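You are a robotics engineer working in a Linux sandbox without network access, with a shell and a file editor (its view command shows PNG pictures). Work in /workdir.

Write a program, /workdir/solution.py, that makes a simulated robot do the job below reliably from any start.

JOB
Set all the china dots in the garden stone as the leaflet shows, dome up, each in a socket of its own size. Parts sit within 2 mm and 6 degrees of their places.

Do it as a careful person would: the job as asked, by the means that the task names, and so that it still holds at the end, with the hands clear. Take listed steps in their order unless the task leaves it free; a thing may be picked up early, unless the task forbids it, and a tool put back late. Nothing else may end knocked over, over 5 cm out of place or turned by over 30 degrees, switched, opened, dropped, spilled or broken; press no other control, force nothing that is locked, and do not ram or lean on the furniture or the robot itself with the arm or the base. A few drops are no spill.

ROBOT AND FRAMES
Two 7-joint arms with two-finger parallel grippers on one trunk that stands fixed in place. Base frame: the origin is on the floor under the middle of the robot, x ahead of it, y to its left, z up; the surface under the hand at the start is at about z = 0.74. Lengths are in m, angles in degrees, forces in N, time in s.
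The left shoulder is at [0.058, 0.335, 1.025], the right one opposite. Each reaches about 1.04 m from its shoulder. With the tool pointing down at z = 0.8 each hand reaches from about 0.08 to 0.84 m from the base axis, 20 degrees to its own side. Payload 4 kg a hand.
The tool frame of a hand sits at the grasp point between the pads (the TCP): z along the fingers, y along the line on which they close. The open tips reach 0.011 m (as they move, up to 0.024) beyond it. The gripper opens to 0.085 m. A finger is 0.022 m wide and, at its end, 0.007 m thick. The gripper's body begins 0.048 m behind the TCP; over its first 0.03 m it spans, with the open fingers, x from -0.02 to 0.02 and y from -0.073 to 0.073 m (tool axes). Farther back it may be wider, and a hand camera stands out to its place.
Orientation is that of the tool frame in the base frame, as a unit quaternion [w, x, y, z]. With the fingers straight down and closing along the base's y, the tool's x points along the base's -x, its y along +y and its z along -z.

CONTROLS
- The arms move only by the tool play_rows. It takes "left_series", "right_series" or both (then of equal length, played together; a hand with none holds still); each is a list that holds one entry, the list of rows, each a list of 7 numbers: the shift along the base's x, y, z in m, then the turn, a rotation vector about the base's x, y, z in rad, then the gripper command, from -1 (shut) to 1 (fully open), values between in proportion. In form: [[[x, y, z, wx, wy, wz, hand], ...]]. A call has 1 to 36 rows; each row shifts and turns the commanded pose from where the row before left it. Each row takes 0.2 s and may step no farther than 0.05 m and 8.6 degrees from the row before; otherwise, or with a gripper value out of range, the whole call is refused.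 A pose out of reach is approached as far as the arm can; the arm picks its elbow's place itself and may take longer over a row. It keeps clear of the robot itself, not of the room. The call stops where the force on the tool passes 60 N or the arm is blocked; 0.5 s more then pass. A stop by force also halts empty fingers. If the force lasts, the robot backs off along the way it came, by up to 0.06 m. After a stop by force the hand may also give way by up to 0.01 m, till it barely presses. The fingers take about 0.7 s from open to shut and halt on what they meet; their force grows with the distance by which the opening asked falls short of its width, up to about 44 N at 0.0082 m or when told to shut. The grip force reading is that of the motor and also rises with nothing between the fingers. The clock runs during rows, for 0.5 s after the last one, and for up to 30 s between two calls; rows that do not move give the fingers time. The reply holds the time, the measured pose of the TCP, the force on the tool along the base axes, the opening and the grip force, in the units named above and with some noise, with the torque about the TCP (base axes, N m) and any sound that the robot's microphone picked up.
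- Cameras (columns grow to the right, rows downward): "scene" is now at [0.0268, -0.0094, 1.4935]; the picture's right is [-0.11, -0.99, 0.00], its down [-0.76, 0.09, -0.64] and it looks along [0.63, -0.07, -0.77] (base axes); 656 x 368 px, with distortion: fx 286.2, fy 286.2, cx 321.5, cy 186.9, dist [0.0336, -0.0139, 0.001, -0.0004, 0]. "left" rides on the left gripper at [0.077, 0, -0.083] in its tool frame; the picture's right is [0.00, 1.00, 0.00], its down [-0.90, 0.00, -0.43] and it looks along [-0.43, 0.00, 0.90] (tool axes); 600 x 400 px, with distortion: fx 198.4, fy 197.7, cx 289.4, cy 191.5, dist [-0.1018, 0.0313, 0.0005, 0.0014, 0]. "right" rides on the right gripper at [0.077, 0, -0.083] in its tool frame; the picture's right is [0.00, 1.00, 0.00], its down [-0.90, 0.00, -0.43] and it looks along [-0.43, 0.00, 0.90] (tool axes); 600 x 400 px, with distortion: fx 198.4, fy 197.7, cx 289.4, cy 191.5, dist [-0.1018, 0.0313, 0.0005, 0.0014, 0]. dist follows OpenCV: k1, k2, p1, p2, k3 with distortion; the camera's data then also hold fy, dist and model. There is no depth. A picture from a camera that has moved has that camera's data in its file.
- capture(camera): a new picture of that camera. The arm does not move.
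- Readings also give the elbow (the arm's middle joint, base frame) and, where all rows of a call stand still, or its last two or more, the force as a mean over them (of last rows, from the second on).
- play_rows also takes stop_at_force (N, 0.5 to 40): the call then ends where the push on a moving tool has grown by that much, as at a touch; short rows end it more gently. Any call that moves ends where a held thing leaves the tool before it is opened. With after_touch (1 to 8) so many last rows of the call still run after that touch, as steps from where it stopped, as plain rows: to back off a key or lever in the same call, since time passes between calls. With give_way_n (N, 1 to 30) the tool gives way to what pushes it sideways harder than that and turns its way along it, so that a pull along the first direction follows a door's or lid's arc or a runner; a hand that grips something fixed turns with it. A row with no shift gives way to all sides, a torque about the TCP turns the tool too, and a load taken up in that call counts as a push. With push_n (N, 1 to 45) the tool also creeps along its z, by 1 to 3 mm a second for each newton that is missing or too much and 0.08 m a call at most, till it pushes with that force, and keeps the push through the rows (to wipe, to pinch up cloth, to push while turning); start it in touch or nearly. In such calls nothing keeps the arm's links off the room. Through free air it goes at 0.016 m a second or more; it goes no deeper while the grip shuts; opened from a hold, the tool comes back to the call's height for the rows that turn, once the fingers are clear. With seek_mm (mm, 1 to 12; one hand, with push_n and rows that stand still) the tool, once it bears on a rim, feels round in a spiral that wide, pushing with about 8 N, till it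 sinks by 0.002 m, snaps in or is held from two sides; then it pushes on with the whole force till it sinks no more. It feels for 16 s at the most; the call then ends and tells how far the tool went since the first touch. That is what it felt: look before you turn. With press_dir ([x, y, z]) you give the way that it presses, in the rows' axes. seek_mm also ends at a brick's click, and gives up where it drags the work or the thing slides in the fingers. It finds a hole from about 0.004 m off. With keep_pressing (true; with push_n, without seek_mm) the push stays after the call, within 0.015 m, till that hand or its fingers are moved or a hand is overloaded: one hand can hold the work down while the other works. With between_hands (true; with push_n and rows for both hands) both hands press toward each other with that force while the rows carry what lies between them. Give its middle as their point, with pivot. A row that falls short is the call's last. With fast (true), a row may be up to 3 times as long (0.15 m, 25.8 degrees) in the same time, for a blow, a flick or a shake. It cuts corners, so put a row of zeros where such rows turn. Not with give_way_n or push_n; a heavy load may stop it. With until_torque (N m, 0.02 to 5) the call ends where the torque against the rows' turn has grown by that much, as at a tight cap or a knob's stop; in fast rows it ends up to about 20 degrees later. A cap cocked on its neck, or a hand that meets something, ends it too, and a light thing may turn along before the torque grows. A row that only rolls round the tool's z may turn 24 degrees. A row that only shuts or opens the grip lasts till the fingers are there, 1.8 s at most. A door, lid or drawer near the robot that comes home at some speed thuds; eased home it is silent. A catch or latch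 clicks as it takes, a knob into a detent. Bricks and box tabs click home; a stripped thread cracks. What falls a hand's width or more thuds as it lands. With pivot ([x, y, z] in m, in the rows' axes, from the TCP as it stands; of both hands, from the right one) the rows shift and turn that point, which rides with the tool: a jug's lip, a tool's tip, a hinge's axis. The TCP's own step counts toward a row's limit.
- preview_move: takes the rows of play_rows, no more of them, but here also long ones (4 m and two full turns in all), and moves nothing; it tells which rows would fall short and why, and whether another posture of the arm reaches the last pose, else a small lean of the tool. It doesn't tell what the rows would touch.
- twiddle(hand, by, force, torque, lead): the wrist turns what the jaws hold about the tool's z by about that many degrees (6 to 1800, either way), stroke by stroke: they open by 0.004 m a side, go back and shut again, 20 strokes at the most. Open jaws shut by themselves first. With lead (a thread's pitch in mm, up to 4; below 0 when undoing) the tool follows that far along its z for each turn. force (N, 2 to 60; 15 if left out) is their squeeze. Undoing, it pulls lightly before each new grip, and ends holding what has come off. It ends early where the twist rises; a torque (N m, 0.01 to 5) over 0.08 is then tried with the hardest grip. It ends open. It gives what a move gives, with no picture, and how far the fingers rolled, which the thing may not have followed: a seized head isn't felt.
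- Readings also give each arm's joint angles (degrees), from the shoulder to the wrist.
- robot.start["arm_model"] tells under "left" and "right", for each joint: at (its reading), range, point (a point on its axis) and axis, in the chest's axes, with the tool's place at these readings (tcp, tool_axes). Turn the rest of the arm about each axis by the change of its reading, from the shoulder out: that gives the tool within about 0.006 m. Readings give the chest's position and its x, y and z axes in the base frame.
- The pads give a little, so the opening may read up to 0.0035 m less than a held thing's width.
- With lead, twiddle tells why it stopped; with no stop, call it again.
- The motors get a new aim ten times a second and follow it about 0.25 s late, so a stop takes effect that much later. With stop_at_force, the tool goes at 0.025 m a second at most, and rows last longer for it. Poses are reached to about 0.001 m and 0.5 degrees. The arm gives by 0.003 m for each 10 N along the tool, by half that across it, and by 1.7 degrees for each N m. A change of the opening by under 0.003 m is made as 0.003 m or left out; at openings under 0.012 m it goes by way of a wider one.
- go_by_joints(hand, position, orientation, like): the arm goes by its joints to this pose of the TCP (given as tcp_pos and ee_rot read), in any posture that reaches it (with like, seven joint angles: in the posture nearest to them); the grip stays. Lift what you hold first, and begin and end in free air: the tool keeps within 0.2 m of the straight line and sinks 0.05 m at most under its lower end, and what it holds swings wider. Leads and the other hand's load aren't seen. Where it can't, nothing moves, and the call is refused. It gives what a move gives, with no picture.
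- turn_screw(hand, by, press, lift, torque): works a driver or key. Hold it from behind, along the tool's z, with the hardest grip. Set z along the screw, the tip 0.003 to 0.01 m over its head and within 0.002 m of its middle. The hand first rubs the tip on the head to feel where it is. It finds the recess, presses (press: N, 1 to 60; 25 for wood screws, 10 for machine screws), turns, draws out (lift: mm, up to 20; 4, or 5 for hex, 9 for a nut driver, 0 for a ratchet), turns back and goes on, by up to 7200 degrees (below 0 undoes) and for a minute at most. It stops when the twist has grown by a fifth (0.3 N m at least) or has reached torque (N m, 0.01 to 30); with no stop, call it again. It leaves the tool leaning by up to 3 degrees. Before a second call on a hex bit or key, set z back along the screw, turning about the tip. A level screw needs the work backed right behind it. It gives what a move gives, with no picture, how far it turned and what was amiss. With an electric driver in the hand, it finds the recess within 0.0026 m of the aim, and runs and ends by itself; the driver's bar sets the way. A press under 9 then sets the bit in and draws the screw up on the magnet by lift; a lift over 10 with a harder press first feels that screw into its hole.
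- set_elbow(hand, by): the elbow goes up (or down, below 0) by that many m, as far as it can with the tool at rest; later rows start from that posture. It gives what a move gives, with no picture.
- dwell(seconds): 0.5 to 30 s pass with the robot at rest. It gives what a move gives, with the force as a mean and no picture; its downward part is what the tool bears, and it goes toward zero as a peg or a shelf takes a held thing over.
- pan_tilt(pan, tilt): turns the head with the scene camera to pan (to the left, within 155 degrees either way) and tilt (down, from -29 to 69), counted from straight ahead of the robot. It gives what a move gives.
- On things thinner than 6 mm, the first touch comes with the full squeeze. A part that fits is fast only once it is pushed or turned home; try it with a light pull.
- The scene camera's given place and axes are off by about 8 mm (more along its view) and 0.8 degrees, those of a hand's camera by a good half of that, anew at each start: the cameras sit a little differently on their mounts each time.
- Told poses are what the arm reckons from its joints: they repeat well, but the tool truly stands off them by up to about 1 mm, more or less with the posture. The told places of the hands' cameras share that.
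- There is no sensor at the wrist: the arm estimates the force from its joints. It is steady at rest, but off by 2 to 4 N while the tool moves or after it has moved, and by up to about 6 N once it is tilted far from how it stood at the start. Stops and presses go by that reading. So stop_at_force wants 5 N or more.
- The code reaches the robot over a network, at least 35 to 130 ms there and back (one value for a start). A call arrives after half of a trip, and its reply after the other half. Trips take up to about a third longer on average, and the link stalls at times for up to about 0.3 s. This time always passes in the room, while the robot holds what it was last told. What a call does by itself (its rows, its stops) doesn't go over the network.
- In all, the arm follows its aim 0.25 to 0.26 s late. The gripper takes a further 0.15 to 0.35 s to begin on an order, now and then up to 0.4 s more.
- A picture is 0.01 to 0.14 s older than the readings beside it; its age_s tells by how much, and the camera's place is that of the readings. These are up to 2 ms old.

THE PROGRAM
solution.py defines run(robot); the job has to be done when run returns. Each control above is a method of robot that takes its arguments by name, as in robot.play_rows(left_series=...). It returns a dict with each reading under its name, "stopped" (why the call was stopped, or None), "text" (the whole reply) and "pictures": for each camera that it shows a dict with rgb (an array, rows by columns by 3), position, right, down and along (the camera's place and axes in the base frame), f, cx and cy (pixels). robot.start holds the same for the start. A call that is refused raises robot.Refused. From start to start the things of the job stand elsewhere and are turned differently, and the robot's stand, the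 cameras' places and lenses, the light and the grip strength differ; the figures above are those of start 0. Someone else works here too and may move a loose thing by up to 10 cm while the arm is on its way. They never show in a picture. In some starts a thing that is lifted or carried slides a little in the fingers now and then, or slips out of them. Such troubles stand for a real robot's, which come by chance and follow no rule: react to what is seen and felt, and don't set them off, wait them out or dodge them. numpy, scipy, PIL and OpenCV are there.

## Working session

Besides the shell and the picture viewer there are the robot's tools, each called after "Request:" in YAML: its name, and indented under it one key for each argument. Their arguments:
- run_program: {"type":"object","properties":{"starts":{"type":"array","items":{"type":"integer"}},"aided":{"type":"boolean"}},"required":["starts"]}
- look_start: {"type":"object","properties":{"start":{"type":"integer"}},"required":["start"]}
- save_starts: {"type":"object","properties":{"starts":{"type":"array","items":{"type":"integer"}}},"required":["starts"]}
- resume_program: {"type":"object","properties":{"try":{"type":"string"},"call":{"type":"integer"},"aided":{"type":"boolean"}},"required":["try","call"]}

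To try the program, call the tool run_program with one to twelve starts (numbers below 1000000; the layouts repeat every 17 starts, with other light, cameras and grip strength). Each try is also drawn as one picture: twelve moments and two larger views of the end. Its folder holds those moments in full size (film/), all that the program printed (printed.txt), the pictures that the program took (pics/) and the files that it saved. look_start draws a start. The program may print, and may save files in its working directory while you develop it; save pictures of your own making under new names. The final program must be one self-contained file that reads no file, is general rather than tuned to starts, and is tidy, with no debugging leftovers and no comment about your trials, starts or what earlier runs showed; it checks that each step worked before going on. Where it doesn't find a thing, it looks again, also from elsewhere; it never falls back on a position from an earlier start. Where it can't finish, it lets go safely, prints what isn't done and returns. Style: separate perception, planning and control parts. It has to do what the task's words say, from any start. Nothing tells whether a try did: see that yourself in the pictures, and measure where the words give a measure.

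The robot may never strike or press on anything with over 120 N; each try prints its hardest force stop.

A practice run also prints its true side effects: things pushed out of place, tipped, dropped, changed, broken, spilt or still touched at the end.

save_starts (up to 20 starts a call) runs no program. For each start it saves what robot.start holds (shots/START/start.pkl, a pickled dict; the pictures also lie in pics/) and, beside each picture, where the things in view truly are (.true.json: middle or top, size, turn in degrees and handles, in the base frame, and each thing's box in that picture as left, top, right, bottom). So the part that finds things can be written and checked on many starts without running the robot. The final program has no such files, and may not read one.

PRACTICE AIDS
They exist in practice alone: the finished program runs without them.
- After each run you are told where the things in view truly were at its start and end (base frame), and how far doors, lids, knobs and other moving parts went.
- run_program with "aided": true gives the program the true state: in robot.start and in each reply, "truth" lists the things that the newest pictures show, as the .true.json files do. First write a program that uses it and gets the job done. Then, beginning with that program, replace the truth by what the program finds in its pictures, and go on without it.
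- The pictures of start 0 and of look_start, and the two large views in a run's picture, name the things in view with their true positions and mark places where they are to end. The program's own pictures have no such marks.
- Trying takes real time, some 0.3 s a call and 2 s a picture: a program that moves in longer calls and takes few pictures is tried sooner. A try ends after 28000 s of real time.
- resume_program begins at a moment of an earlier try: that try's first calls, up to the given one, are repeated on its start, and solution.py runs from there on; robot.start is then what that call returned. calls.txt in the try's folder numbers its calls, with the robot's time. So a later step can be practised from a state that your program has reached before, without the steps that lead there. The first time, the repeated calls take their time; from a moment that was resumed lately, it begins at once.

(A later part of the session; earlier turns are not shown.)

```bash
cd /workdir && cat src/c_dots.py
```

```text
# ---- the dots ------------------------------------------------------------------------

def blueness(view):
    """Blue against yellow, whatever the light: china lies between the wood and the stone."""
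    logs = np.log(cv2.GaussianBlur(view.rgb, (0, 0), 0.6) + 4.0)
    return logs[..., 2] - 0.5 * (logs[..., 0] + logs[..., 1])


@dataclass(eq=False)
class Sighting:
    """A white blob in a view that may be a dot."""
    view: View
    place: np.ndarray
    radius: float

    @property
    def slant(self):
        return float(self.view.slant(self.place))

    def miss(self, point):
        """How far a point lies from the line of sight."""
        return float(np.linalg.norm(np.cross(unit(self.place - self.view.origin), point - self.view.origin)))


PITCH = 1.25 * MM
STEEPEST_SLANT = 1.25


def rectified(view, z):
    """A grid on the level z under the camera: (points, their pixels, slants, whether seen well)."""
    foot = np.array([*view.origin[:2], z])
    grid = level_grid(foot, min(STEEPEST_SLANT * (view.origin[2] - z) + 0.03, 0.36), PITCH)
    pixels = view.project(grid)
    return grid, pixels, view.slant(grid), view.shows(pixels)


def disc_kernel(diameter):
    return cv2.getStructuringElement(cv2.MORPH_ELLIPSE, (2 * round(diameter / PITCH / 2) + 1,) * 2)


def sight_dots_on_wood(view, bench):
    """Blobs that are whiter than the wood round them."""
    grid, pixels, slant, seen = rectified(view, bench.stone.origin[2] - BOARD_BELOW_STONE + 0.015)
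    blue = sample(blueness(view), pixels)
    light = np.log(np.maximum(sample(view.grey, pixels), 8.0))
    local = bench.frame.to_local(grid)
    stone_top = np.array([[*(STONE_HALF * heading(a)[:2]), 0.0] for a in range(0, 360, 10)])
    stone = bench.stone.to_base(np.vstack([stone_top, stone_top - BOARD_BELOW_STONE * UP]))
    wood = seen & in_box(local, TABLE, -0.012) & ~in_box(local, LEAFLET, -0.002) & view.without([stone]).shows(pixels, 0.0)
    blue = np.where(wood, blue, 1.0).astype(np.float32)
    ground = cv2.dilate(cv2.erode(cv2.GaussianBlur(blue, (0, 0), 0.8), disc_kernel(0.032)), disc_kernel(0.032))
    whiter = np.clip(blue - ground, 0.0, 0.4) * wood * (ground < 0.5)
    smooth = cv2.GaussianBlur(whiter, (0, 0), 3 * MM / PITCH)
    tops = (smooth >= cv2.dilate(smooth, disc_kernel(0.02))) & (smooth > 0.135) & (slant < STEEPEST_SLANT)
    sightings = []
    for i, j in zip(*np.nonzero(tops)):
        near = np.s_[max(i - 24, 0):i + 25, max(j - 24, 0):j + 25]
        mask = cv2.morphologyEx((whiter[near] > 0.45 * smooth[i, j]).astype(np.uint8), cv2.MORPH_OPEN, disc_kernel(0.006))
        labels = cv2.connectedComponents(mask)[1]
        label = labels[i - near[0].start, j - near[1].start]
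        if not label:
            continue
        blob = labels == label
        area = blob.sum() * PITCH ** 2
        sweep = 0.5 * SHANK * slant[i, j]
        radius = (np.sqrt(sweep ** 2 + np.pi * area) - sweep) / np.pi
        brighter = np.percentile(light[near][blob], 80) - np.median(light[near][wood[near]])
        place = grid[near][blob].mean(axis=0)
        known = any(np.linalg.norm(other.place - place) < 4 * MM for other in sightings)
        if 3 * MM < radius < 18 * MM and brighter > -0.12 and not known:
            sightings.append(Sighting(view, place, float(radius)))
    return sightings


def dot_surface(dot, radius=None):
    """Rings of points on a dot: its chamfered foot, its shank and its dome."""
    r = dot.radius if radius is None else radius
    rings = [(dot.sunk, r - FOOT_CHAMFER), (max(dot.sunk, FOOT_CHAMFER), r)]
    rings += [(SHANK + DOME_RISE * r * (1 - part ** 2) ** 0.7, part * r) for part in (1.0, 0.95, 0.8, 0.55, 0.2)]
    angles = np.linspace(0, 2 * np.pi, 36, endpoint=False)[:, None]
    first, second = across(dot.axis)
    circle = np.cos(angles) * first + np.sin(angles) * second
    return np.vstack([dot.foot + up * dot.axis + wide * circle for up, wide in rings])


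def silhouette(view, surface, count=48):
    """Evenly spread points of a convex surface on its outline: (points, outward normals in the picture)."""
    pixels = view.project(surface)
    corners = cv2.convexHull(pixels.astype(np.float32), returnPoints=False)[:, 0]
    corners = np.append(corners, corners[0])
    sides = np.diff(pixels[corners], axis=0)
    run = np.concatenate([[0.0], np.cumsum(np.linalg.norm(sides, axis=1))])
    at = (np.arange(count) + 0.5) / count * run[-1]
    side = np.searchsorted(run, at) - 1
    part = ((at - run[side]) / (run[side + 1] - run[side]))[:, None]
    points = surface[corners[side]] * (1 - part) + surface[corners[side + 1]] * part
    normals = unit(sides[side])[:, ::-1] * [1.0, -1.0]
    return points, normals * np.sign(np.sum(normals * (pixels[corners[side]] - pixels.mean(axis=0))))


class Contrast:
    """What tells a dot from its ground in one view: nearness to the china's colour, and lightness."""

    def __init__(self, view, place):
        self.view = view
        blue = blueness(view)
        spots = view.project(level_grid(place, 6 * MM, 1.5 * MM))
        light, colour = sample(view.grey, spots), sample(blue, spots)
        china = np.median(colour[light >= np.percentile(light, 60)])
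        likeness = -np.minimum(np.abs(blue - china - 0.02), 0.3)
        self.image = np.dstack([likeness, np.log(view.grey + 8.0)]).astype(np.float32)

    def edges(self, pixels, normals, reach):
        """Offsets to the dot's edge along the normals and their weights."""
        offsets, falls = profiles_across(self.image, pixels, normals, reach)
        colour, light = falls[..., 0], falls[..., 1]
        if reach > 2.0:
            response = colour + 0.1 * np.maximum(light, 0.0)
        else:
            response = 1.5 * np.maximum(colour, 0.0) + np.maximum(light, 0.0) + 0.7 * np.maximum(-light, 0.0)
            response *= 0.4
        offset, strength = peaks(offsets, response)
        return offset, np.clip(strength / 0.04, 0.0, 1.0) ** 2 * self.view.shows(pixels, 1.5)


@dataclass
class DotFit:
    dot: Dot
    radius: float
    supports: np.ndarray                # how much of the outline lies on edges in each view, 0 to 1

    @property
    def support(self):
        return float(self.supports.mean())


def refine_dot(contrasts, dot, radius, reaches, spread, home_z):
    """Pull a dot's outline onto the edges in all views.

    spread: how far the middle (x, y, z in mm), the axis (sideways, then up, in degrees) and the
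    radius (mm) may stray. The middle's height is drawn to home_z(radius).
    """
    first_axis = dot.axis
    sideways, upward = across(first_axis)
    x = np.array([*dot.middle / MM, 0.0, 0.0, radius / MM])
    home = x.copy()

    def dot_at(y):
        axis = unit(first_axis + np.tan(np.radians(y[3])) * sideways + np.tan(np.radians(y[4])) * upward)
        return replace(dot, middle=y[:3] * MM, axis=axis)

    def traced(reach):
        now, found = dot_at(x), []
        surface = dot_surface(now, x[5] * MM)
        for contrast in contrasts:
            points, normals = silhouette(contrast.view, surface)
            pixels = contrast.view.project(points)
            offset, weight = contrast.edges(pixels, normals, reach)
            gradient = np.einsum("pk,jpk->pj", normals, contrast.view.project(points + MM * np.eye(3)[:, None]) - pixels)
            arm = (points - now.middle) / MM
            radial = (arm - np.outer(arm @ now.axis, now.axis)) / x[5]
            turns = [np.cross(np.cross(now.axis, way), arm) * np.pi / 180 for way in (sideways, upward)]
            slopes = np.column_stack([gradient, *(np.sum(gradient * move, axis=1) for move in (*turns, radial))])
            found.append((slopes, offset, weight, contrast.view.shows(pixels, 1.5)))
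        return (np.concatenate(column) for column in zip(*found))

    for reach in reaches:
        slopes, offset, weight, _ = traced(reach)
        home[2] = home_z(x[5] * MM) / MM
        start = x
        x = robust_step(lambda y: slopes @ (y - start) - offset, x, spread, 0.1 + 0.25 * reach, weight, home)
        x[5] = np.clip(x[5], 4.0, 15.0)
    _, offset, weight, seen = (np.reshape(column, (len(contrasts), -1)) for column in traced(1.5))
    on_edges = np.sum(np.sqrt(weight) * np.exp(-(offset / 0.5) ** 2), axis=1)
    return DotFit(dot_at(x), x[5] * MM, on_edges / np.maximum(seen.sum(axis=1), 0.5 * seen.shape[1]))


def size_of(radius):
    return int(np.argmin(np.abs(np.log(RADII / radius))))


def fit_dot(bench, sighting, views):
    """The best account of a sighted dot in these views: its size, its place, and how it stands or lies."""
    contrasts = [Contrast(view, sighting.place) for view in views]
    first = sighting.view
    ray = sighting.place - first.origin
    rough = []
    for ground in bench.heights_near(sighting.place):
        for axis in [UP] + [heading(angle) for angle in range(0, 180, 30)]:
            radius = float(np.clip(sighting.radius, RADII[-1], RADII[0]))
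            middle = first.origin + ray * (resting_height(ground, axis, radius) - first.origin[2]) / ray[2]
            spread = [9, 9, 1.0, 0.1 if axis[2] else 40, 0.1, 3]
            fit = refine_dot(contrasts, Dot(middle, axis, 0), radius, (6, 4, 3, 2, 1.5), spread,
                             lambda r, g=ground, a=axis: resting_height(g, a, r))
            rough.append((fit, ground))
    rough.sort(key=lambda entry: -entry[0].support)
    fine = []
    for fit, ground in rough[:3] + [entry for entry in rough[3:] if entry[0].dot.tilt < 45][:1]:
        standing = fit.dot.tilt < 45
        for size in np.argsort(np.abs(RADII - fit.radius))[:2]:
            for axis in [UP] if standing else [fit.dot.axis, -fit.dot.axis]:
                middle = fit.dot.middle + (fit.dot.axis - axis) * DOME_RISE * fit.radius / 4
                spread = [9, 9, 0.5, 0.1 if standing else 20, 0.1, 0.01]
                fine.append(refine_dot(contrasts, Dot(middle, axis, int(size)), RADII[size], (2, 1.5, 1.5), spread,
                                       lambda r, g=ground, a=axis: resting_height(g, a, r)))
    return max(fine, key=lambda fit: fit.support)


def sight_dots(view, bench):
    return sight_dots_on_wood(view, bench)


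def update_dots(bench, views):
    """Bring the list of loose dots up to date with what the views show; returns their sightings."""
    sightings = sorted((s for view in views for s in sight_dots(view, bench)), key=lambda s: s.slant)

    def gone(dot):
        in_plain_view = any(view.slant(dot.middle) < 0.8 and view.shows(view.project(dot.middle), 20.0) for view in views)
        return in_plain_view and all(s.miss(dot.middle) > 12 * MM for s in sightings)

    bench.loose = [dot for dot in bench.loose if not gone(dot)]
    for sighting in sightings:
        if all(sighting.miss(dot.middle) > dot.radius + 4 * MM for dot in bench.loose):
            alike = [s.view for s in sightings if s.miss(sighting.place) < 12 * MM]
            fit = fit_dot(bench, sighting, alike[:2])
            if fit.support > 0.3 and all(level_distance(fit.dot.middle, dot.middle) > 11 * MM for dot in bench.loose):
                bench.loose.append(fit.dot)
    return sightings


def foot_offset(view, dot, way):
    """How far along a level way a held dot's foot is seen from where it should be; None if it isn't seen.

    The dark mouth of a socket has to lie behind the foot.
    """
    points, normals = silhouette(view, dot_surface(dot), 72)
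    on_foot = ((points - dot.foot) @ dot.axis < 1.2 * FOOT_CHAMFER) & view.shows(view.project(points), 1.5)
    if on_foot.sum() < 5:
        return None
    shifts = np.arange(-6.0, 6.01, 0.1) * MM
    pixels = view.project(points[on_foot] + shifts[:, None, None] * way)
    inside, outside = (np.log(sample(view.grey, pixels + side * normals[on_foot]).clip(0) + 8.0) for side in (-0.7, 0.7))
    falls = np.clip(inside - outside, -0.2, 1.0).mean(axis=1)
    return float(shifts[falls.argmax()]) if falls.max() > 0.12 else None


def sits_in_socket(view, bench, socket):
    """Whether a view shows a dot standing straight and fully down in this socket."""
    dot = bench.seated(socket)
    fit = refine_dot([Contrast(view, dot.middle + SHANK / 2 * UP)], dot, dot.radius, (2.5, 1.5),
                     [3, 3, 0.01, 0.1, 0.1, 0.01], lambda radius: dot.middle[2])
    dome = sample(view.grey, view.project(level_grid(dot.middle + SHANK / 2 * UP, 3 * MM, MM)))
    paint = sample(view.grey, view.project(bench.stone.to_base(RIM_POINTS - 3 * MM * RIM_OUTWARD))[:, None])
    return fit.support > 0.3 and level_distance(fit.dot.middle, dot.middle) < 2 * MM and np.median(dome) > 0.3 * np.percentile(paint, 75)
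```

```bash
cd /workdir && cat src/d_plan.py src/e_arm.py
```

```text
# ======================================================================================
# Planning
# ======================================================================================

TIP_CLEARANCE = 2.0 * MM                # between the finger tips and what lies under them
LEAST_GAP, EASY_GAP = 1.0 * MM, 5.0 * MM
PICK_PLAY, RELEASE_PLAY = 4.5 * MM, 2.5 * MM    # of each finger round a dot
LEAN_RANGE = (-60.0, 40.0)
UPRIGHT = 8.0                           # a dot that is tilted less counts as standing


# ---- what a pose asks of the arm, and how near it comes to things --------------------

def strain(bench, hand, pose):
    """A cost for the arm's posture at a pose; infinite beyond its reach or the wrist's travel, or near the wall."""
    side, pointing = OUTWARD[hand], pose.axes[:, 2]
    to_wrist = pose.position - TCP_TO_WRIST * pointing - SHOULDERS[hand]
    span, way = np.linalg.norm(to_wrist), azimuth(to_wrist)
    turn = side * (pose.yaw - way)
    if not (0.3 < span < 0.724 and -75.0 < side * way < 60.0 and -20.0 < turn < 300.0):
        return np.inf
    line = to_wrist / span
    along = (span ** 2 + UPPER_ARM ** 2 - FOREARM ** 2) / (2 * span)
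    upward, outward, _ = heading(16.0 - 0.15 * turn) * np.sqrt(UPPER_ARM ** 2 - along ** 2)
    elbow = along * line + upward * unit(UP - line * line[2]) + outward * side * heading(way + 90.0)
    forearm = to_wrist - elbow
    roll = turn + wrapped(side * azimuth(forearm @ pose.axes * [-1, -1, 0]) - turn)
    from_wall = bench.frame.to_local(SHOULDERS[hand] + elbow)[1] - SIDE_WALL_Y
    if not (25.0 < angle_between(forearm, pointing) < 108.0 and 16.0 < roll < 320.0 and from_wall > 0.11):
        return np.inf
    return (0.004 * abs(roll - 40.0) + 0.03 * abs(pose.lean) + span + 15 * max(span - 0.69, 0.0)
            + 20 * max(0.15 - from_wall, 0.0))


def prism_gap(beside, above):
    """The distance from a prism, given those from its sides and from its end; below 0 inside."""
    return np.hypot(np.maximum(beside, 0.0), np.maximum(above, 0.0)) + np.minimum(np.maximum(beside, above), 0.0)


def box_gap(local, box):
    x, y = local[..., 0], local[..., 1]
    return prism_gap(np.maximum(box[0] - x, x - box[1]), np.maximum(box[2] - y, y - box[3]))


def stone_gap(local):
    return (np.linalg.norm(local[..., :2] / STONE_HALF, axis=-1) - 1.0) * STONE_HALF[0]


def clearance(bench, points, but=None):
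    """How near points come to anything but one dot. Heights are well known, so they count triple."""
    local, height = bench.frame.to_local(points), points[:, 2] - bench.stone.origin[2]
    gaps = [3 * (height + TABLE_BELOW_STONE),
            prism_gap(box_gap(local, BOARD), 3 * (height + BOARD_BELOW_STONE)),
            prism_gap(stone_gap(bench.stone.to_local(points)), 3 * height),
            prism_gap(box_gap(local - np.outer(height + TABLE_BELOW_STONE, [LEAFLET_SLOPE, 0, 0]), LEAFLET),
                      height - LEAFLET_HEIGHT),
            np.minimum(local[:, 1] - SIDE_WALL_Y, TABLE[1] - local[:, 0]) - 0.035]
    low = points[height < 0.04]
    for dot in bench.dots():
        near = low[np.abs(low - dot.middle).max(axis=1) < 0.03] - dot.middle
        if dot is not but and len(near):
            along = near @ dot.axis
            beside = np.linalg.norm(near - np.outer(along, dot.axis), axis=1) - dot.radius
            gaps.append(prism_gap(beside, np.maximum(-along, along - DOME_RISE * dot.radius) - SHANK / 2))
    return min(gap.min() for gap in gaps)


def best_pose(bench, hand, offers, points, but=None):
    """Of (extra cost, pose) offers, the best one that is in reach and clear: (cost, pose or None)."""
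    best = (np.inf, None)
    for cost, pose in sorted(((extra + strain(bench, hand, pose), pose) for extra, pose in offers), key=lambda o: o[0]):
        if cost >= best[0]:
            break
        gap = clearance(bench, pose.to_base(points), but)
        cost += 0.5 * max(EASY_GAP - gap, 0.0) / MM
        if gap > LEAST_GAP and cost < best[0]:
            best = (cost, pose)
    return best


def yaws_round(hand, place, pitch):
    return azimuth(place - SHOULDERS[hand]) + OUTWARD[hand] * np.arange(0.0, 320.0, pitch)


# ---- ways through the air, and places to look from -----------------------------------

def travel_height(bench):
    """The TCP's height at which the fingers and a held dot pass over all dots."""
    tops = [dot.middle[2] + 14 * MM for dot in bench.loose]
    return max(tops + [bench.stone.origin[2] + 15 * MM]) + 43 * MM


def raised(bench, pose):
    return pose.at_height(max(pose.position[2], travel_height(bench)))


def route(bench, hand, start, goal):
    """Poses that lead from start to above goal: straight if that is safe, else by the open middle."""
    start, goal = raised(bench, start), raised(bench, goal)
    points = hand_points(0.02, 0.02)
    count = int(max(np.linalg.norm(goal.position - start.position) / 0.04, abs(goal.yaw - start.yaw) / 15)) + 2
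    between = [start.towards(goal, k / count) for k in range(1, count)]
    if all(strain(bench, hand, pose) < np.inf and clearance(bench, pose.to_base(points)) > LEAST_GAP for pose in between):
        return [start, goal]

    def in_the_open(pose):
        local = bench.frame.to_local(pose.position)
        away = bench.frame.to_base(np.clip(local, [-1, SIDE_WALL_Y + 0.2, -1], [LEAFLET[0] - 0.15, 1, 1])) - SHOULDERS[hand]
        away[:2] *= np.clip(np.hypot(*away[:2]), 0.38, 0.64) / np.hypot(*away[:2])
        return Pose(SHOULDERS[hand] + away, pose.yaw)

    return [start, in_the_open(start), in_the_open(goal), goal]


def camera_pose(bench, hand, place, turn=20.0, lean=0.0):
    """A pose with the camera at a place, or as near to it on the robot's side as can be; else None."""
    way = azimuth(place - SHOULDERS[hand])
    offers = [(100 * abs(back), raised(bench, Pose.bringing(CAMERA_IN_TOOL, place - back * heading(way),
                                                            way + OUTWARD[hand] * turn, lean)))
              for back in np.arange(-0.1, 0.2, 0.01)]
    return best_pose(bench, hand, offers, hand_points(0.02, 0.02))[1]


def look_pose(bench, hand, target, unlike=None, height=0.16):
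    """A pose that sees a target as steeply as can be, and from elsewhere than the pose unlike; else None."""
    offers = []
    for lean, yaw, back in product((0, 15, -15, 30, -30), yaws_round(hand, target, 15), (0.0, 0.04, 0.08, 0.12)):
        pose = raised(bench, Pose.bringing(CAMERA_IN_TOOL, target + height * UP - back * heading(yaw), yaw, lean))
        ray = target - pose.to_base(CAMERA_IN_TOOL)
        alike = 0.0 if unlike is None else 24.0 - angle_between(ray, target - unlike.to_base(CAMERA_IN_TOOL))
        if -10.0 < angle_between(ray, -UP) - lean < 30.0:
            offers.append((20 * back + 0.2 * max(alike, 0.0), pose))
    return best_pose(bench, hand, offers, hand_points(0.02, 0.02))[1]


# ---- holds and transfers -------------------------------------------------------------

@dataclass
class Transfer:
    """One hand takes a dot at one pose and lets go of it at another."""
    hand: str
    pick: Pose
    put: Pose
    width: float                        # between the pads
    result: Dot
    socket: int | None
    cost: float


def holds(size, lean, floors):
    """A few good ways to hold a dot by its shank, as (cost, the dot's middle in the tool's frame).

    lean is the tool's lean when the dot is upright. floors are pairs of a tilt of the dot (towards
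    the camera's side) and the height over its foot that the fingers have to keep at that tilt.
    """
    ahead, up = (axis.ravel() * MM for axis in np.meshgrid(np.arange(-14, 14.1, 0.5), np.arange(-6, 26, 0.5)))
    allowed = np.ones(len(up), bool)
    for tilt, floor in floors:
        (cos, sin, _), corner = heading(tilt), FINGER_HALF_WIDTH * abs(heading(lean + tilt)[1])
        allowed &= up * cos + ahead * sin - corner > floor - 0.1 * MM
    tips = np.column_stack([ahead, 0 * ahead, up])[allowed]
    axes = Pose(np.zeros(3), 0.0, lean).axes
    shank = (np.outer(np.arange(1.25, 19, 0.5) * MM, UP) - tips[:, None]) @ axes
    gripped = (np.abs(shank[..., 0]) < FINGER_HALF_WIDTH - 2.5 * MM) & (shank[..., 2] < -0.5 * MM)
    length = 0.5 * MM * gripped.sum(axis=1)
    middles = (SHANK / 2 * UP - tips) @ axes + tip_reach(2 * RADII[size]) * UP
    off_centre = np.abs(np.sum(shank[..., 0] * gripped, axis=1)) / np.maximum(gripped.sum(axis=1), 1)
    costs = (0.3 * np.maximum(0.012 - length, 0.0) + 0.04 * off_centre + 0.02 * middles[:, 2]) / MM
    found = []
    for index in np.argsort(costs):
        if length[index] < 4.5 * MM or len(found) == 4:
            break
        if all(np.linalg.norm(middles[index] - other) > 2.9 * MM for _, other in found):
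            found.append((float(costs[index]), middles[index]))
    return found


@dataclass
class Goal:
    """Where a dot is to go. dome is the way that the dome is to point if the dot is to lie."""
    place: np.ndarray                   # on the surface, or in the socket's mouth
    socket: int | None = None
    dome: float | None = None

    def dot(self, like):
        axis = UP if self.dome is None else heading(self.dome)
        ground = self.place[2] - (0.0 if self.socket is None else SOCKET_DEPTH)
        return replace(like, middle=np.array([*self.place[:2], resting_height(ground, axis, like.radius)]), axis=axis)


def attitudes(hand, dot):
    """The ways to set the closing line across a dot, as (its tilt towards the camera's side, yaws)."""
    yaws = yaws_round(hand, dot.middle, 5.0)
    if not UPRIGHT < dot.tilt < 180.0 - UPRIGHT:
        return [(180.0 * (dot.tilt > 90.0), yaws)]
    dome = azimuth(dot.axis)
    return [(sign * dot.tilt, dome + 90.0 * (1 + sign) + np.array([-720.0, -360.0, 0.0, 360.0])) for sign in (1, -1)]


def transfers(bench, hand, dot, goals, leans):
    """Transfers by the shank from a dot's place to like goals, the tool leaning by one of leans at the pick."""
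    width, found = 2 * dot.radius, []
    results = [goal.dot(dot) for goal in goals]
    pick_floor = float(bench.height(dot.middle)) + TIP_CLEARANCE - dot.foot[2]
    if dot.tilt < UPRIGHT:
        pick_floor = max(pick_floor, SOCKET_DEPTH + TIP_CLEARANCE)
    for lean, (tilt, pick_yaws), way in product(leans, attitudes(hand, dot), range(2)):
        ends = [(goal, result, *attitudes(hand, result)[way]) for goal, result in zip(goals, results)
                if way < len(attitudes(hand, result))]
        if not ends or (found and abs(lean) > abs(found[0].pick.lean) + 20.0 - 10.0 * (dot.tilt < UPRIGHT)):
            continue
        put_tilt, put_floor = ends[0][2], goals[0].place[2] + TIP_CLEARANCE - results[0].foot[2]
        put_lean = wrapped(lean - tilt + put_tilt)
        if not LEAN_RANGE[0] <= put_lean <= LEAN_RANGE[1]:
            continue
        for hold_cost, middle in holds(dot.size, lean - tilt, [(tilt, pick_floor), (put_tilt, put_floor)]):
            offers = [(0.0, Pose.bringing(middle, dot.middle, yaw, lean)) for yaw in pick_yaws]
            pick_cost, pick = best_pose(bench, hand, offers, hand_points(width, PICK_PLAY), dot)
            for goal, result, _, put_yaws in ends if pick else []:
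                offers = [(0.002 * abs(yaw - pick.yaw), Pose.bringing(middle, result.middle, yaw, put_lean))
                          for yaw in put_yaws]
                put_cost, put = best_pose(bench, hand, offers, hand_points(width, RELEASE_PLAY), dot)
                if put:
                    far_side = goal.socket is not None and (goal.place - bench.stone.origin)[1] * OUTWARD[hand] < 0
                    cost = hold_cost + pick_cost + put_cost + 1.0 * far_side
                    found.append(Transfer(hand, pick, put, width, result, goal.socket, cost))
    return found


def free_spots(bench, near, but, count=3):
    """Places on the wood with room round them, those nearest to a point first."""
    spots = level_grid(bench.frame.origin, 0.42, 0.02).reshape(-1, 3)
    local = bench.frame.to_local(spots)
    good = (in_box(local, TABLE, -0.12) & (local[:, 0] < 0.05) & (np.abs(box_gap(local, BOARD)) > 0.035)
            & (stone_gap(bench.stone.to_local(spots)) > 0.05))
    for dot in bench.loose:
        if dot is not but:
            good &= np.linalg.norm((spots - dot.middle)[:, :2], axis=1) > 0.065
    chosen = []
    for spot in sorted(spots[good], key=lambda spot: level_distance(spot, near)):
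        if len(chosen) < count and all(level_distance(spot, other) > 0.05 for other in chosen):
            chosen.append(np.array([*spot[:2], bench.height(spot)]))
    return chosen


SMALL_LEANS = (0, 5, -5, 10, -10, 15, -15, 20, -20, 25, -25, 30, -30)
HAND_OVER = np.array([0.45, 0.0, 0.0])


def options(bench, dot, hands, may_set):
    """Lists of transfers that bring a dot nearer to its socket, the most direct kind first."""
    def each_hand(goals_of, leans):
        found = [transfer for hand in hands for transfer in transfers(bench, hand, dot, goals_of(hand), leans)]
        return sorted(found, key=lambda transfer: transfer.cost)

    def lying(hand):
        spots = free_spots(bench, SHOULDERS[hand] + [0.57, -0.05 * OUTWARD[hand], 0.0], dot)
        return [Goal(spot, dome=azimuth(SHOULDERS[hand] - spot) + 15.0 * OUTWARD[hand]) for spot in spots]

    def standing(hand):
        return [Goal(spot) for spot in free_spots(bench, SHOULDERS[hand] + [0.42, -0.13 * OUTWARD[hand], 0.0], dot)]

    if dot.tilt < UPRIGHT:
        if may_set:
            sockets = [Goal(bench.stone.socket(socket), socket) for socket in bench.free_sockets(dot.size)]
            yield each_hand(lambda hand: sockets, SMALL_LEANS)
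        spots = [spot for spot in free_spots(bench, HAND_OVER, dot) if level_distance(spot, dot.middle) > 0.04]
        yield each_hand(lambda hand: [Goal(spot) for spot in spots], SMALL_LEANS)
    elif dot.tilt < 100.0:
        yield each_hand(standing, (35, -55) if dot.tilt > 70.0 else (0, 15, -15, 30, -30))
        yield each_hand(lying, (0, 15, -15, 30, -30))
    else:
        yield each_hand(lying, (35, -55))


# ======================================================================================
# Control
# ======================================================================================

PARKED = {hand: Pose(np.array([0.47, 0.35 * OUTWARD[hand], 0.98]), 30.0 * OUTWARD[hand]) for hand in HANDS}
PARKED_JOINTS = [-20.0, 21.0, -22.0, 97.0, 9.0, 63.0, 149.0]


class Arm:
    """One arm with its gripper and camera. It keeps track of the pose that the arm aims at."""

    ROW_TURN = 8.0
    MAX_ROWS = 36

    def __init__(self, robot, hand):
        self.robot, self.hand = robot, hand
        self.reading = robot.start
        self.mount = np.zeros(6)
        self.stone = None               # the stone's pose as this arm reckons it
        self.asked_opening = FULL_OPENING
        self.held = None                # the dot in the fingers, in the tool's frame
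        self.aim_position, self.aim_axes = self.position, self.axes
        self.pose = self._measured_pose(0.0)

    @property
    def position(self):
        return np.array(self.reading[self.hand + "_tcp_pos"], float)

    @property
    def axes(self):
        w, x, y, z = self.reading[self.hand + "_ee_rot"]
        return Rotation.from_quat([x, y, z, w]).as_matrix()

    @property
    def opening(self):
        return self.reading[self.hand + "_opening"]

    def look(self):
        """A picture, its camera placed by the tool's reading so that both share one frame."""
        picture = self.robot.capture(camera=self.hand)["pictures"][self.hand]
        view = View({**picture, "position": self.position + self.axes @ CAMERA_IN_TOOL}, self.mount)
        return view.without([self.position + solid @ self.axes.T for solid in gripper_solids(round(self.opening, 3))])

    def _measured_pose(self, near_yaw):
        axes = self.axes
        yaw = near_yaw + (azimuth(axes[:, 1]) - 90.0 - near_yaw + 180.0) % 360.0 - 180.0
        return Pose(self.position, yaw, float(np.degrees(np.arctan2(axes[:, 2] @ heading(yaw), -axes[2, 2]))))

    def _steps(self, path, row_length, row_turn):
        steps, last = [], self.pose
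        for pose in path:
            turn = np.hypot(pose.yaw - last.yaw, pose.lean - last.lean)
            count = int(np.ceil(max(np.linalg.norm(pose.position - last.position) / row_length, turn / row_turn, 1)))
            steps += [last.towards(pose, (k + 1) / count) for k in range(count)]
            last = pose
        return steps

    def _rows(self, steps):
        rows, position, axes = [], self.aim_position, self.aim_axes
        grip = 2 * self.asked_opening / FULL_OPENING - 1
        for step in steps:
            turn = Rotation.from_matrix(step.axes @ axes.T).as_rotvec()
            rows.append([float(value) for value in (*(step.position - position), *turn, grip)])
            position, axes = step.position, step.axes
        return rows

    def _play(self, rows, **options):
        self.reading = self.robot.play_rows(**{self.hand + "_series": [rows]}, **options)

    def _rest_where_it_is(self, near_yaw):
        self.aim_position, self.aim_axes = self.position, self.axes
        self.pose = self._measured_pose(near_yaw)

    def can_follow(self, path):
        """Whether the arm can take this path from where it is; nothing moves."""
        reply = self.robot.preview_move(**{self.hand + "_series": [self._rows(self._steps(path, 0.5, 45.0))]})
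        return "short" not in reply["text"]

    def move(self, *path, row_length=0.04):
        """Go through the poses in turn; returns whether the last one was reached."""
        steps = self._steps(path, row_length, self.ROW_TURN)
        steps.append(steps[-1])
        for first in range(0, len(steps), self.MAX_ROWS):
            part = steps[first:first + self.MAX_ROWS]
            self._play(self._rows(part))
            miss = self.position - part[-1].position
            twist = Rotation.from_matrix(self.axes @ part[-1].axes.T).as_rotvec()
            if self.reading["stopped"] or np.linalg.norm(miss) > 4 * MM or np.degrees(np.linalg.norm(twist)) > 2.5:
                nearest = min(part, key=lambda step: np.linalg.norm(step.axes - self.axes))
                self._rest_where_it_is(nearest.yaw)
                return False
            self.pose = part[-1]
            self.aim_position = self.pose.position + 0.25 * miss
            self.aim_axes = Rotation.from_rotvec(0.25 * twist).as_matrix() @ self.pose.axes
        return True

    def feel(self, pose, force):
        """Go slowly and straight to a pose; returns whether a touch of this force ended the move."""
        start = self.pose
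        steps = self._steps([pose], max(3 * MM, np.linalg.norm(pose.position - start.position) / 30), self.ROW_TURN)
        self._play(self._rows(steps), stop_at_force=force)
        line = pose.position - start.position
        touched = bool(self.reading["stopped"])
        part = (self.position - start.position) @ line / (line @ line) if touched else 1.0
        self.pose = start.towards(pose, part)
        self.aim_position, self.aim_axes = self.pose.position, steps[-1].axes
        return touched

    def set_opening(self, opening):
        """Drive the fingers to an opening (0 grips) and wait for them."""
        self.asked_opening = opening
        self._play([[0.0] * 6 + [2 * opening / FULL_OPENING - 1]])

    def seek(self, force, radius):
        """From a touch on a socket's rim, feel round for the socket and press down into it."""
        self._play([[0.0] * 6 + [-1.0]] * 2, push_n=force, seek_mm=radius / MM, press_dir=[0.0, 0.0, -1.0])
        self._rest_where_it_is(self.pose.yaw)

    def park(self):
        """Go to the arm's own side and take the usual posture there, with the wrist unwound."""
        x, y, z, w = Rotation.from_matrix(PARKED[self.hand].axes).as_quat()
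        self.reading = self.robot.go_by_joints(hand=self.hand, position=PARKED[self.hand].position.tolist(),
                                               orientation=[w, x, y, z], like=PARKED_JOINTS)
        self._rest_where_it_is(PARKED[self.hand].yaw)
```

```bash
cd /workdir && cat src/f_job.py; cat dev/hooks.py; cat dev/rl.py
```

```text
# ======================================================================================
# The job
# ======================================================================================

class Setback(Exception):
    """A step didn't work out; the job can go on after a fresh look."""


class Job:
    TOUCH = 8.0                         # N, ends a move that may meet something
    SEATING = 12.0                      # N, guides a dot down a socket's chamfer
    TRIES_PER_DOT = 8

    # Camera places in the stone's frame, for the left hand; those of the right are their mirror image.
    CALIBRATION_VIEWS = (((-0.05, 0.04, 0.20), 15, 0), ((-0.04, 0.06, 0.145), 15, 0), ((-0.13, 0.06, 0.145), 15, 28),
                         ((-0.03, 0.02, 0.16), 80, 0), ((0.02, 0.05, 0.16), 160, 0), ((-0.02, 0.07, 0.19), 25, -15))
    SURVEY_VIEWS = ((-0.03, 0.15, 0.22), (-0.03, 0.38, 0.22), (-0.24, 0.38, 0.22), (-0.24, 0.10, 0.22))

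    def __init__(self, robot):
        self.robot = robot
        self.arms = {hand: Arm(robot, hand) for hand in HANDS}
        self.arm = None                 # the one at work; the other is parked
        self.bench = None

    # ---- moving and looking ----------------------------------------------------------

    def use(self, hand):
        if self.arm is not self.arms[hand]:
            self.park()
            self.arm = self.arms[hand]
            self.bench.stone = self.arm.stone or self.bench.stone

    def park(self):
        if self.arm:
            self.lift()
            self.arm.move(*route(self.bench, self.arm.hand, self.arm.pose, PARKED[self.arm.hand]))
            self.arm.park()
            self.arm = None

    def lift(self):
        if self.arm.pose.position[2] < travel_height(self.bench) - 3 * MM:
            self.arm.move(raised(self.bench, self.arm.pose), row_length=0.02)

    def travel(self, pose):
        """Go to above a pose."""
        self.lift()
        arrived = pose is not None and self.arm.move(*route(self.bench, self.arm.hand, self.arm.pose, pose)[1:])
        self.check_hold()
        if not arrived:
            raise Setback("the hand didn't get where it was to go")

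    def check_hold(self):
        if self.arm.held and self.arm.opening < 0.6 * 2 * self.arm.held.radius:
            self.arm.held = None
            raise Setback("a dot slipped out of the fingers")

    def mirrored_place(self, local):
        return self.bench.stone.to_base(np.multiply(local, [1.0, OUTWARD[self.arm.hand], 1.0]))

    def find_the_stone(self):
        for arm in self.arms.values():
            arm.park()
        stone = spot_stone(View(self.robot.capture(camera="scene")["pictures"]["scene"]))
        self.bench = Bench(stone, stone)

    def calibrate_hand(self):
        traces = []
        for place, turn, lean in self.CALIBRATION_VIEWS:
            pose = camera_pose(self.bench, self.arm.hand, self.mirrored_place(place), turn, lean)
            if pose:
                self.travel(pose)
                found = find_stone(self.arm.look(), self.bench.stone, 0.03, 8.0)
                traces += [found[1]] if found else []
        self.arm.mount, self.arm.stone, miss = calibrate(traces, self.bench.stone)
        self.bench.stone = self.bench.frame = self.arm.stone

    def survey(self, places):
        views = []
        for place in places:
            self.travel(camera_pose(self.bench, self.arm.hand, self.mirrored_place(place)))
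            views.append(self.arm.look())
        update_dots(self.bench, views)

    def refit_stone(self, view, others=()):
        """Measure the stone anew in a view from close by."""
        view = view.without([dot_surface(dot) for dot in [*self.bench.dots(), *others]])
        found = fit_stone(view, self.bench.stone, 0.5)
        if found:
            self.arm.stone = self.bench.stone = found[0]
        return bool(found)

    # ---- one dot ---------------------------------------------------------------------

    def plan(self, dot, hands, may_set):
        """The best transfer for a dot that its arm can follow, or None."""
        for found in options(self.bench, dot, hands, may_set):
            for transfer in found[:6]:
                arm = self.arms[transfer.hand]
                path = [*route(self.bench, arm.hand, arm.pose, transfer.pick), transfer.pick,
                        *route(self.bench, arm.hand, transfer.pick, transfer.put), transfer.put]
                if arm.can_follow(path):
                    return transfer
        return None

    def inspect(self, dot, transfer):
        """Look at a dot from aside and from over its grasp; returns the transfer that fits what is seen."""
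        bench, arm = self.bench, self.arm
        arm.asked_opening = transfer.width + 2 * PICK_PLAY
        self.travel(look_pose(bench, arm.hand, dot.middle, raised(bench, transfer.pick)))
        views = [arm.look()]
        sighting = min(update_dots(bench, views), key=lambda s: s.miss(dot.middle), default=None)
        if sighting is None or sighting.miss(dot.middle) > 12 * MM:
            raise Setback("a dot is no longer where it was")
        for _ in range(3):
            self.travel(transfer.pick)
            views = [views[0], arm.look()]
            fit = fit_dot(bench, sighting, views)
            if fit.supports.min() < 0.3:
                raise Setback("a dot isn't seen well")
            size = dot.size
            dot.middle, dot.axis, dot.size, dot.size_sure = fit.dot.middle, fit.dot.axis, fit.dot.size, True
            if dot.size != size:
                raise Setback("a dot is of another size than it seemed")
            transfer = self.plan(dot, [arm.hand], True)
            if transfer is None:
                raise Setback("no way to take a dot was found")
            if angle_between(transfer.pick.axes[:, 2], arm.axes[:, 2]) < 12.0 and abs(transfer.pick.yaw - arm.pose.yaw) < 25.0:
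                break
        return transfer

    def grasp(self, dot, transfer):
        arm = self.arm
        arm.asked_opening = transfer.width + 2 * PICK_PLAY
        self.travel(transfer.pick)
        if arm.feel(transfer.pick, self.TOUCH):
            raise Setback("the fingers met something on the way down")
        arm.set_opening(0.0)
        if abs(arm.opening - transfer.width) > 1.2 * MM:
            arm.set_opening(transfer.width + 2 * PICK_PLAY)
            raise Setback("the fingers didn't close on the dot")
        arm.held = dot.moved(arm.axes.T, -arm.axes.T @ arm.position)
        arm.held.middle[1] = 0.0
        self.bench.loose.remove(dot)

    def pose_for(self, middle, like):
        """The pose, turned like another, that brings the held dot's middle to a place."""
        return Pose.bringing(self.arm.held.middle, middle, like.yaw, like.lean)

    def held_dot(self):
        return self.arm.held.moved(self.arm.axes, self.arm.position)

    def let_go(self):
        self.arm.set_opening(self.arm.opening + 2 * RELEASE_PLAY + MM)
        self.arm.held = None
        self.lift()

    def put_down(self, transfer):
        pose = self.pose_for(transfer.result.middle, transfer.put)
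        self.travel(pose)
        self.arm.feel(pose.shifted(-6 * MM * UP), self.TOUCH)
        self.check_hold()
        self.bench.loose.append(transfer.result)
        self.let_go()

    def set_in_socket(self, transfer):
        arm, bench, socket = self.arm, self.bench, transfer.socket

        def pose_at(height):
            return self.pose_for(bench.stone.socket(socket) + (height + SHANK / 2) * UP, transfer.put)

        def depth():
            return bench.stone.origin[2] - self.held_dot().foot[2]

        self.travel(pose_at(0.0))
        touched = arm.feel(pose_at(5 * MM), self.TOUCH)
        self.check_hold()
        if touched:
            raise Setback("the dot met something over its socket")
        view = arm.look()
        if not self.refit_stone(view, [self.held_dot()]):
            raise Setback("the stone isn't seen well")
        offset = foot_offset(view, self.held_dot(), heading(arm.pose.yaw))
        if offset is None or abs(offset) > 2.0 * MM:
            raise Setback("a dot slid in the fingers")
        arm.move(pose_at(3 * MM))
        arm.feel(pose_at(-SOCKET_DEPTH - 6 * MM), self.SEATING)
        if depth() < 5.5 * MM:
            arm.seek(self.SEATING, 3 * MM)
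        self.check_hold()
        if depth() < 5.5 * MM:
            raise Setback("the dot didn't sink into its socket")
        self.let_go()
        bench.filled.add(socket)
        view = arm.look()
        if not sits_in_socket(view, bench, socket):
            print("not seen seated", socket)

    def put_aside(self):
        """Stand or lay the held dot on the nearest free place."""
        self.lift()
        arm, dot = self.arm, self.held_dot()
        for spot in free_spots(self.bench, dot.middle, None, 12):
            result = replace(dot, middle=np.array([*spot[:2], resting_height(spot[2], dot.axis, dot.radius)]))
            offers = [(0.01 * abs(yaw - arm.pose.yaw), Pose.bringing(arm.held.middle, result.middle, yaw, arm.pose.lean))
                      for yaw in yaws_round(arm.hand, spot, 10.0)]
            pose = best_pose(self.bench, arm.hand, offers, hand_points(2 * dot.radius, RELEASE_PLAY))[1]
            if pose:
                return self.put_down(Transfer(arm.hand, arm.pose, pose, 2 * dot.radius, result, None, 0.0))

    def advance(self, dot):
        """Take a dot one transfer nearer to its socket."""
        dot.setbacks += 1
        transfer = self.plan(dot, HANDS, True)
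        if transfer is None:
            raise Setback("no way to take a dot was found")
        self.use(transfer.hand)
        transfer = self.inspect(dot, transfer)
        self.grasp(dot, transfer)
        if transfer.socket is None:
            self.put_down(transfer)
        else:
            self.set_in_socket(transfer)

    # ---- all dots --------------------------------------------------------------------

    def next_dot(self, size):
        side = OUTWARD[self.arm.hand] if self.arm else 1.0
        dots = [dot for dot in self.bench.loose if dot.size == size and dot.setbacks < self.TRIES_PER_DOT]
        return min(dots, key=lambda dot: (dot.middle[1] * side < 0, -abs(dot.middle[1])), default=None)

    def set_size(self, size):
        searches = 0
        while self.bench.free_sockets(size) and searches < 3:
            dot = self.next_dot(size)
            try:
                if dot:
                    self.advance(dot)
                else:
                    searches += 1
                    self.bench.loose = []
                    for hand in HANDS:
                        self.use(hand)
                        self.survey(self.SURVEY_VIEWS)
            except Setback as setback:
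                print(f"Trying again: {setback}.")
                if self.arm.held:
                    self.put_aside()

    def run(self):
        self.find_the_stone()
        for hand in HANDS:
            self.use(hand)
            self.calibrate_hand()
            self.survey(self.SURVEY_VIEWS)
        for size in range(len(RADII)):
            self.set_size(size)
        self.park()
        print("filled", len(self.bench.filled))


def run(robot):
    Job(robot).run()

# ---- development hooks ----
import pickle as _pk, time as _time, copy as _copy, traceback as _tb
_T={}; _LOG=[]; _N=[0]; _JOB=[None]
def _r(x,k=1): return np.round(np.asarray(x,float)*1e3,k).tolist()
_out=open('trace.txt','w')
def _p(*a): print(f'[{_N[0]}]',*a,file=_out,flush=True)
class _Robot:
    def __init__(s,r): s._r=r; s.start=r.start; s.Refused=r.Refused
    def __getattr__(s,n):
        f=getattr(s._r,n)
        def g(**k):
            _N[0]+=1
            t=_time.time(); o=f(**k); _T[n]=_T.get(n,0)+_time.time()-t
            if n=='preview_move':
                if 'short' in o['text']: _p('  preview:',o['text'][:300].replace('\n',' | '))
            elif o.get('stopped') and not ('stop_at_force' in k and 'as much as' in str(o['stopped'])): _p('  STOPPED',n,o['stopped'])
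            if 'seek_mm' in k: _p('  seek:',o['text'].split('chest axes')[-1][-400:].replace('\n',' | '))
            if n!='capture' and n!='preview_move' and 'sound' in o['text']: _p('  SOUND',[l for l in o['text'].split('\n') if 'sound' in l])
            return o
        return g
def _wrap(owner,name,after=None,before=None):
    f=owner[name] if isinstance(owner,dict) else getattr(owner,name)
    def g(*a,**k):
        if before: before(*a,**k)
        o=f(*a,**k)
        if after: after(o,*a,**k)
        return o
    if isinstance(owner,dict): owner[name]=g
    else: setattr(owner,name,g)
def _d(d): return dict(middle=d.middle.copy(),axis=d.axis.copy(),size=d.size)
def _look(v,arm):
    import sys
    b=_JOB[0].bench; v.n=_N[0]
    _LOG.append(dict(n=_N[0],hand=arm.hand,tag=sys._getframe(2).f_code.co_name,cam={k:x for k,x in v.picture.items() if k!='rgb'},mount=arm.mount.copy(),tcp=arm.position,axes=arm.axes,opening=arm.opening,
      pose=(arm.pose.position,arm.pose.yaw,arm.pose.lean),stone=(b.stone.origin,b.stone.yaw),frame=(b.frame.origin,b.frame.yaw),loose=[_d(d) for d in b.loose],filled=set(b.filled),held=arm.held and _d(arm.held)))
_wrap(Arm,'look',_look)
_G=globals()
def _ds(d): return f's{d.size} {_r(d.middle)} tilt {d.tilt:.0f} az {azimuth(d.axis):.0f}'
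def _ps(p): return f'{_r(p.position,0)} yaw {p.yaw:.0f} lean {p.lean:.0f}'
_wrap(_G,'calibrate',lambda o,t,g:_p('cal',len(t),np.round(o[0],1),_r(o[1].origin),round(o[1].yaw,2),round(o[2],2)))
_wrap(Job,'survey',lambda o,j,*a:_p('survey',len(j.bench.loose),[sum(d.size==s for d in j.bench.loose) for s in range(5)],*['\n      '+_ds(d) for d in j.bench.loose] if j.arm.hand=='right' else []))
_wrap(Job,'advance',before=lambda j,d,*a:_p('== advance',_ds(d),'clock',(j.arm or j.arms['left']).reading['clock']))
_wrap(Job,'plan',lambda t,j,*a:_p('  plan',t and f'{t.hand} pick {_ps(t.pick)} put {_ps(t.put)} socket {t.socket} cost {t.cost:.1f}'))
def _fit(f,b,s,v):
    import sys
    if sys._getframe(2).f_code.co_name!='update_dots': _p('  fit',_ds(f.dot),np.round(f.supports,2))
_wrap(_G,'fit_dot',_fit)
_wrap(_G,'fit_stone',lambda o,v,g,l:l<1 and _p('  stone',o and (_r(o[0].origin-g.origin),round(o[0].yaw-g.yaw,2),len(o[1].points))))
_wrap(_G,'foot_offset',lambda o,*a:_p('  foot',o and _r(o)))
_wrap(_G,'sits_in_socket',lambda o,*a:o or _p('  NOT SEATED',a[-1]))
def _felt(o,a,*k):
    j=_JOB[0]; s=''
    if a.held:
        f=j.held_dot().foot; c=min((j.bench.stone.socket(i) for i in range(18)),key=lambda c:level_distance(c,f))
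        s=f'foot-socket (ahead,side,up) {_r((f-c)@about_z(a.pose.yaw))}' if level_distance(c,f)<.01 else f'foot {_r(f)}'
    _p('  felt',o,s,'F',a.reading[a.hand+'_contact_force'],'open',_r(a.opening))
_wrap(Arm,'feel',_felt); _wrap(Arm,'seek',_felt)
_wrap(Arm,'set_opening',lambda o,a,w:w or _p('  grip',_r(a.opening),a.reading[a.hand+'_gripper_force'],'J',a.reading[a.hand+'_joint angles'],'elbow',_r(a.reading[a.hand+'_elbow'],0)))
_wrap(Arm,'move',lambda o,a,*p,**k:o or _p('  MOVE FAILED',a.hand,_ps(p[-1]),'at',_ps(a.pose),a.reading[a.hand+'_joint angles']))
_si=Setback.__init__
def _sb(s,*a): _p('  SETBACK',*a); _si(s,*a)
Setback.__init__=_sb
_wrap(Job,'__init__',lambda o,j,r:_JOB.__setitem__(0,j))
_run=run
def run(robot):
    t=_time.process_time()
    try: _run(_Robot(robot))
    except Exception: _p(_tb.format_exc()); raise
    finally:
        _p('cpu',round(_time.process_time()-t),{k:round(v) for k,v in _T.items()}); _pk.dump(_LOG,open('log.pkl','wb'))
import sys,pickle,glob,os; sys.path.insert(0,'/workdir/dev')
from lib import *
class Run:
    def __init__(s,name):
        s.dir=glob.glob(f'/workdir/runs/{name}*')[0]; s.L=pickle.load(open(s.dir+'/log.pkl','rb'))
        fs=[f for f in sorted(glob.glob(s.dir+'/pics/*.png'),key=lambda f:int(os.path.basename(f).split('_')[0])) if 'scene' not in f and not os.path.basename(f).startswith('000')]
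        assert len(fs)==len(s.L),(len(fs),len(s.L))
        for l,f in zip(s.L,fs): l['file']=f
        s.by={l['n']:l for l in s.L}
    def view(s,n,mount=None):
        l=s.by[n]; v=View(dict(l['cam'],rgb=cv2.imread(l['file'])[...,::-1]),l['mount'] if mount is None else mount)
        v=v.without([l['tcp']+so@l['axes'].T for so in gripper_solids(round(l['opening'],3))]); v.n=n; return v
    def bench(s,n):
        l=s.by[n]; return Bench(StonePose(*l['frame']),StonePose(*l['stone']),[Dot(**d) for d in l['loose']],set(l['filled']))
    def held(s,n):
        l=s.by[n]; return Dot(**l['held']).moved(l['axes'],l['tcp'])
def draw(v,dots,at=None,half=28,sc=5,gain=1.15,text=None):
    c=np.round(v.project(dots[0].middle if at is None else at)).astype(int); im=cv2.getRectSubPix(v.rgb,(2*half+1,2*half+1),tuple(map(float,c)))
    im=cv2.resize((np.clip(im*gain/255,0,1)**.8*255).astype(np.uint8),None,fx=sc,fy=sc,interpolation=cv2.INTER_CUBIC)
    for dot,col in zip(dots,[(255,0,0),(0,160,255),(0,255,0)]*30):
        p,_=silhouette(v,dot_surface(dot))
        for u in (v.project(p)-c+half+.5)*sc-.5: cv2.circle(im,tuple(np.round(u).astype(int).tolist()),1 if sc>3 else 0,col,-1)
    cv2.putText(im,text or str(v.n),(2,12),0,.4,(0,0,255),1)
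    return im
def sheet(ims,cols,f='/tmp/a.png'):
    ims=ims+[ims[0]*0]*(-len(ims)%cols); cv2.imwrite(f,np.vstack([np.hstack(ims[i:i+cols]) for i in range(0,len(ims),cols)])[...,::-1])
```

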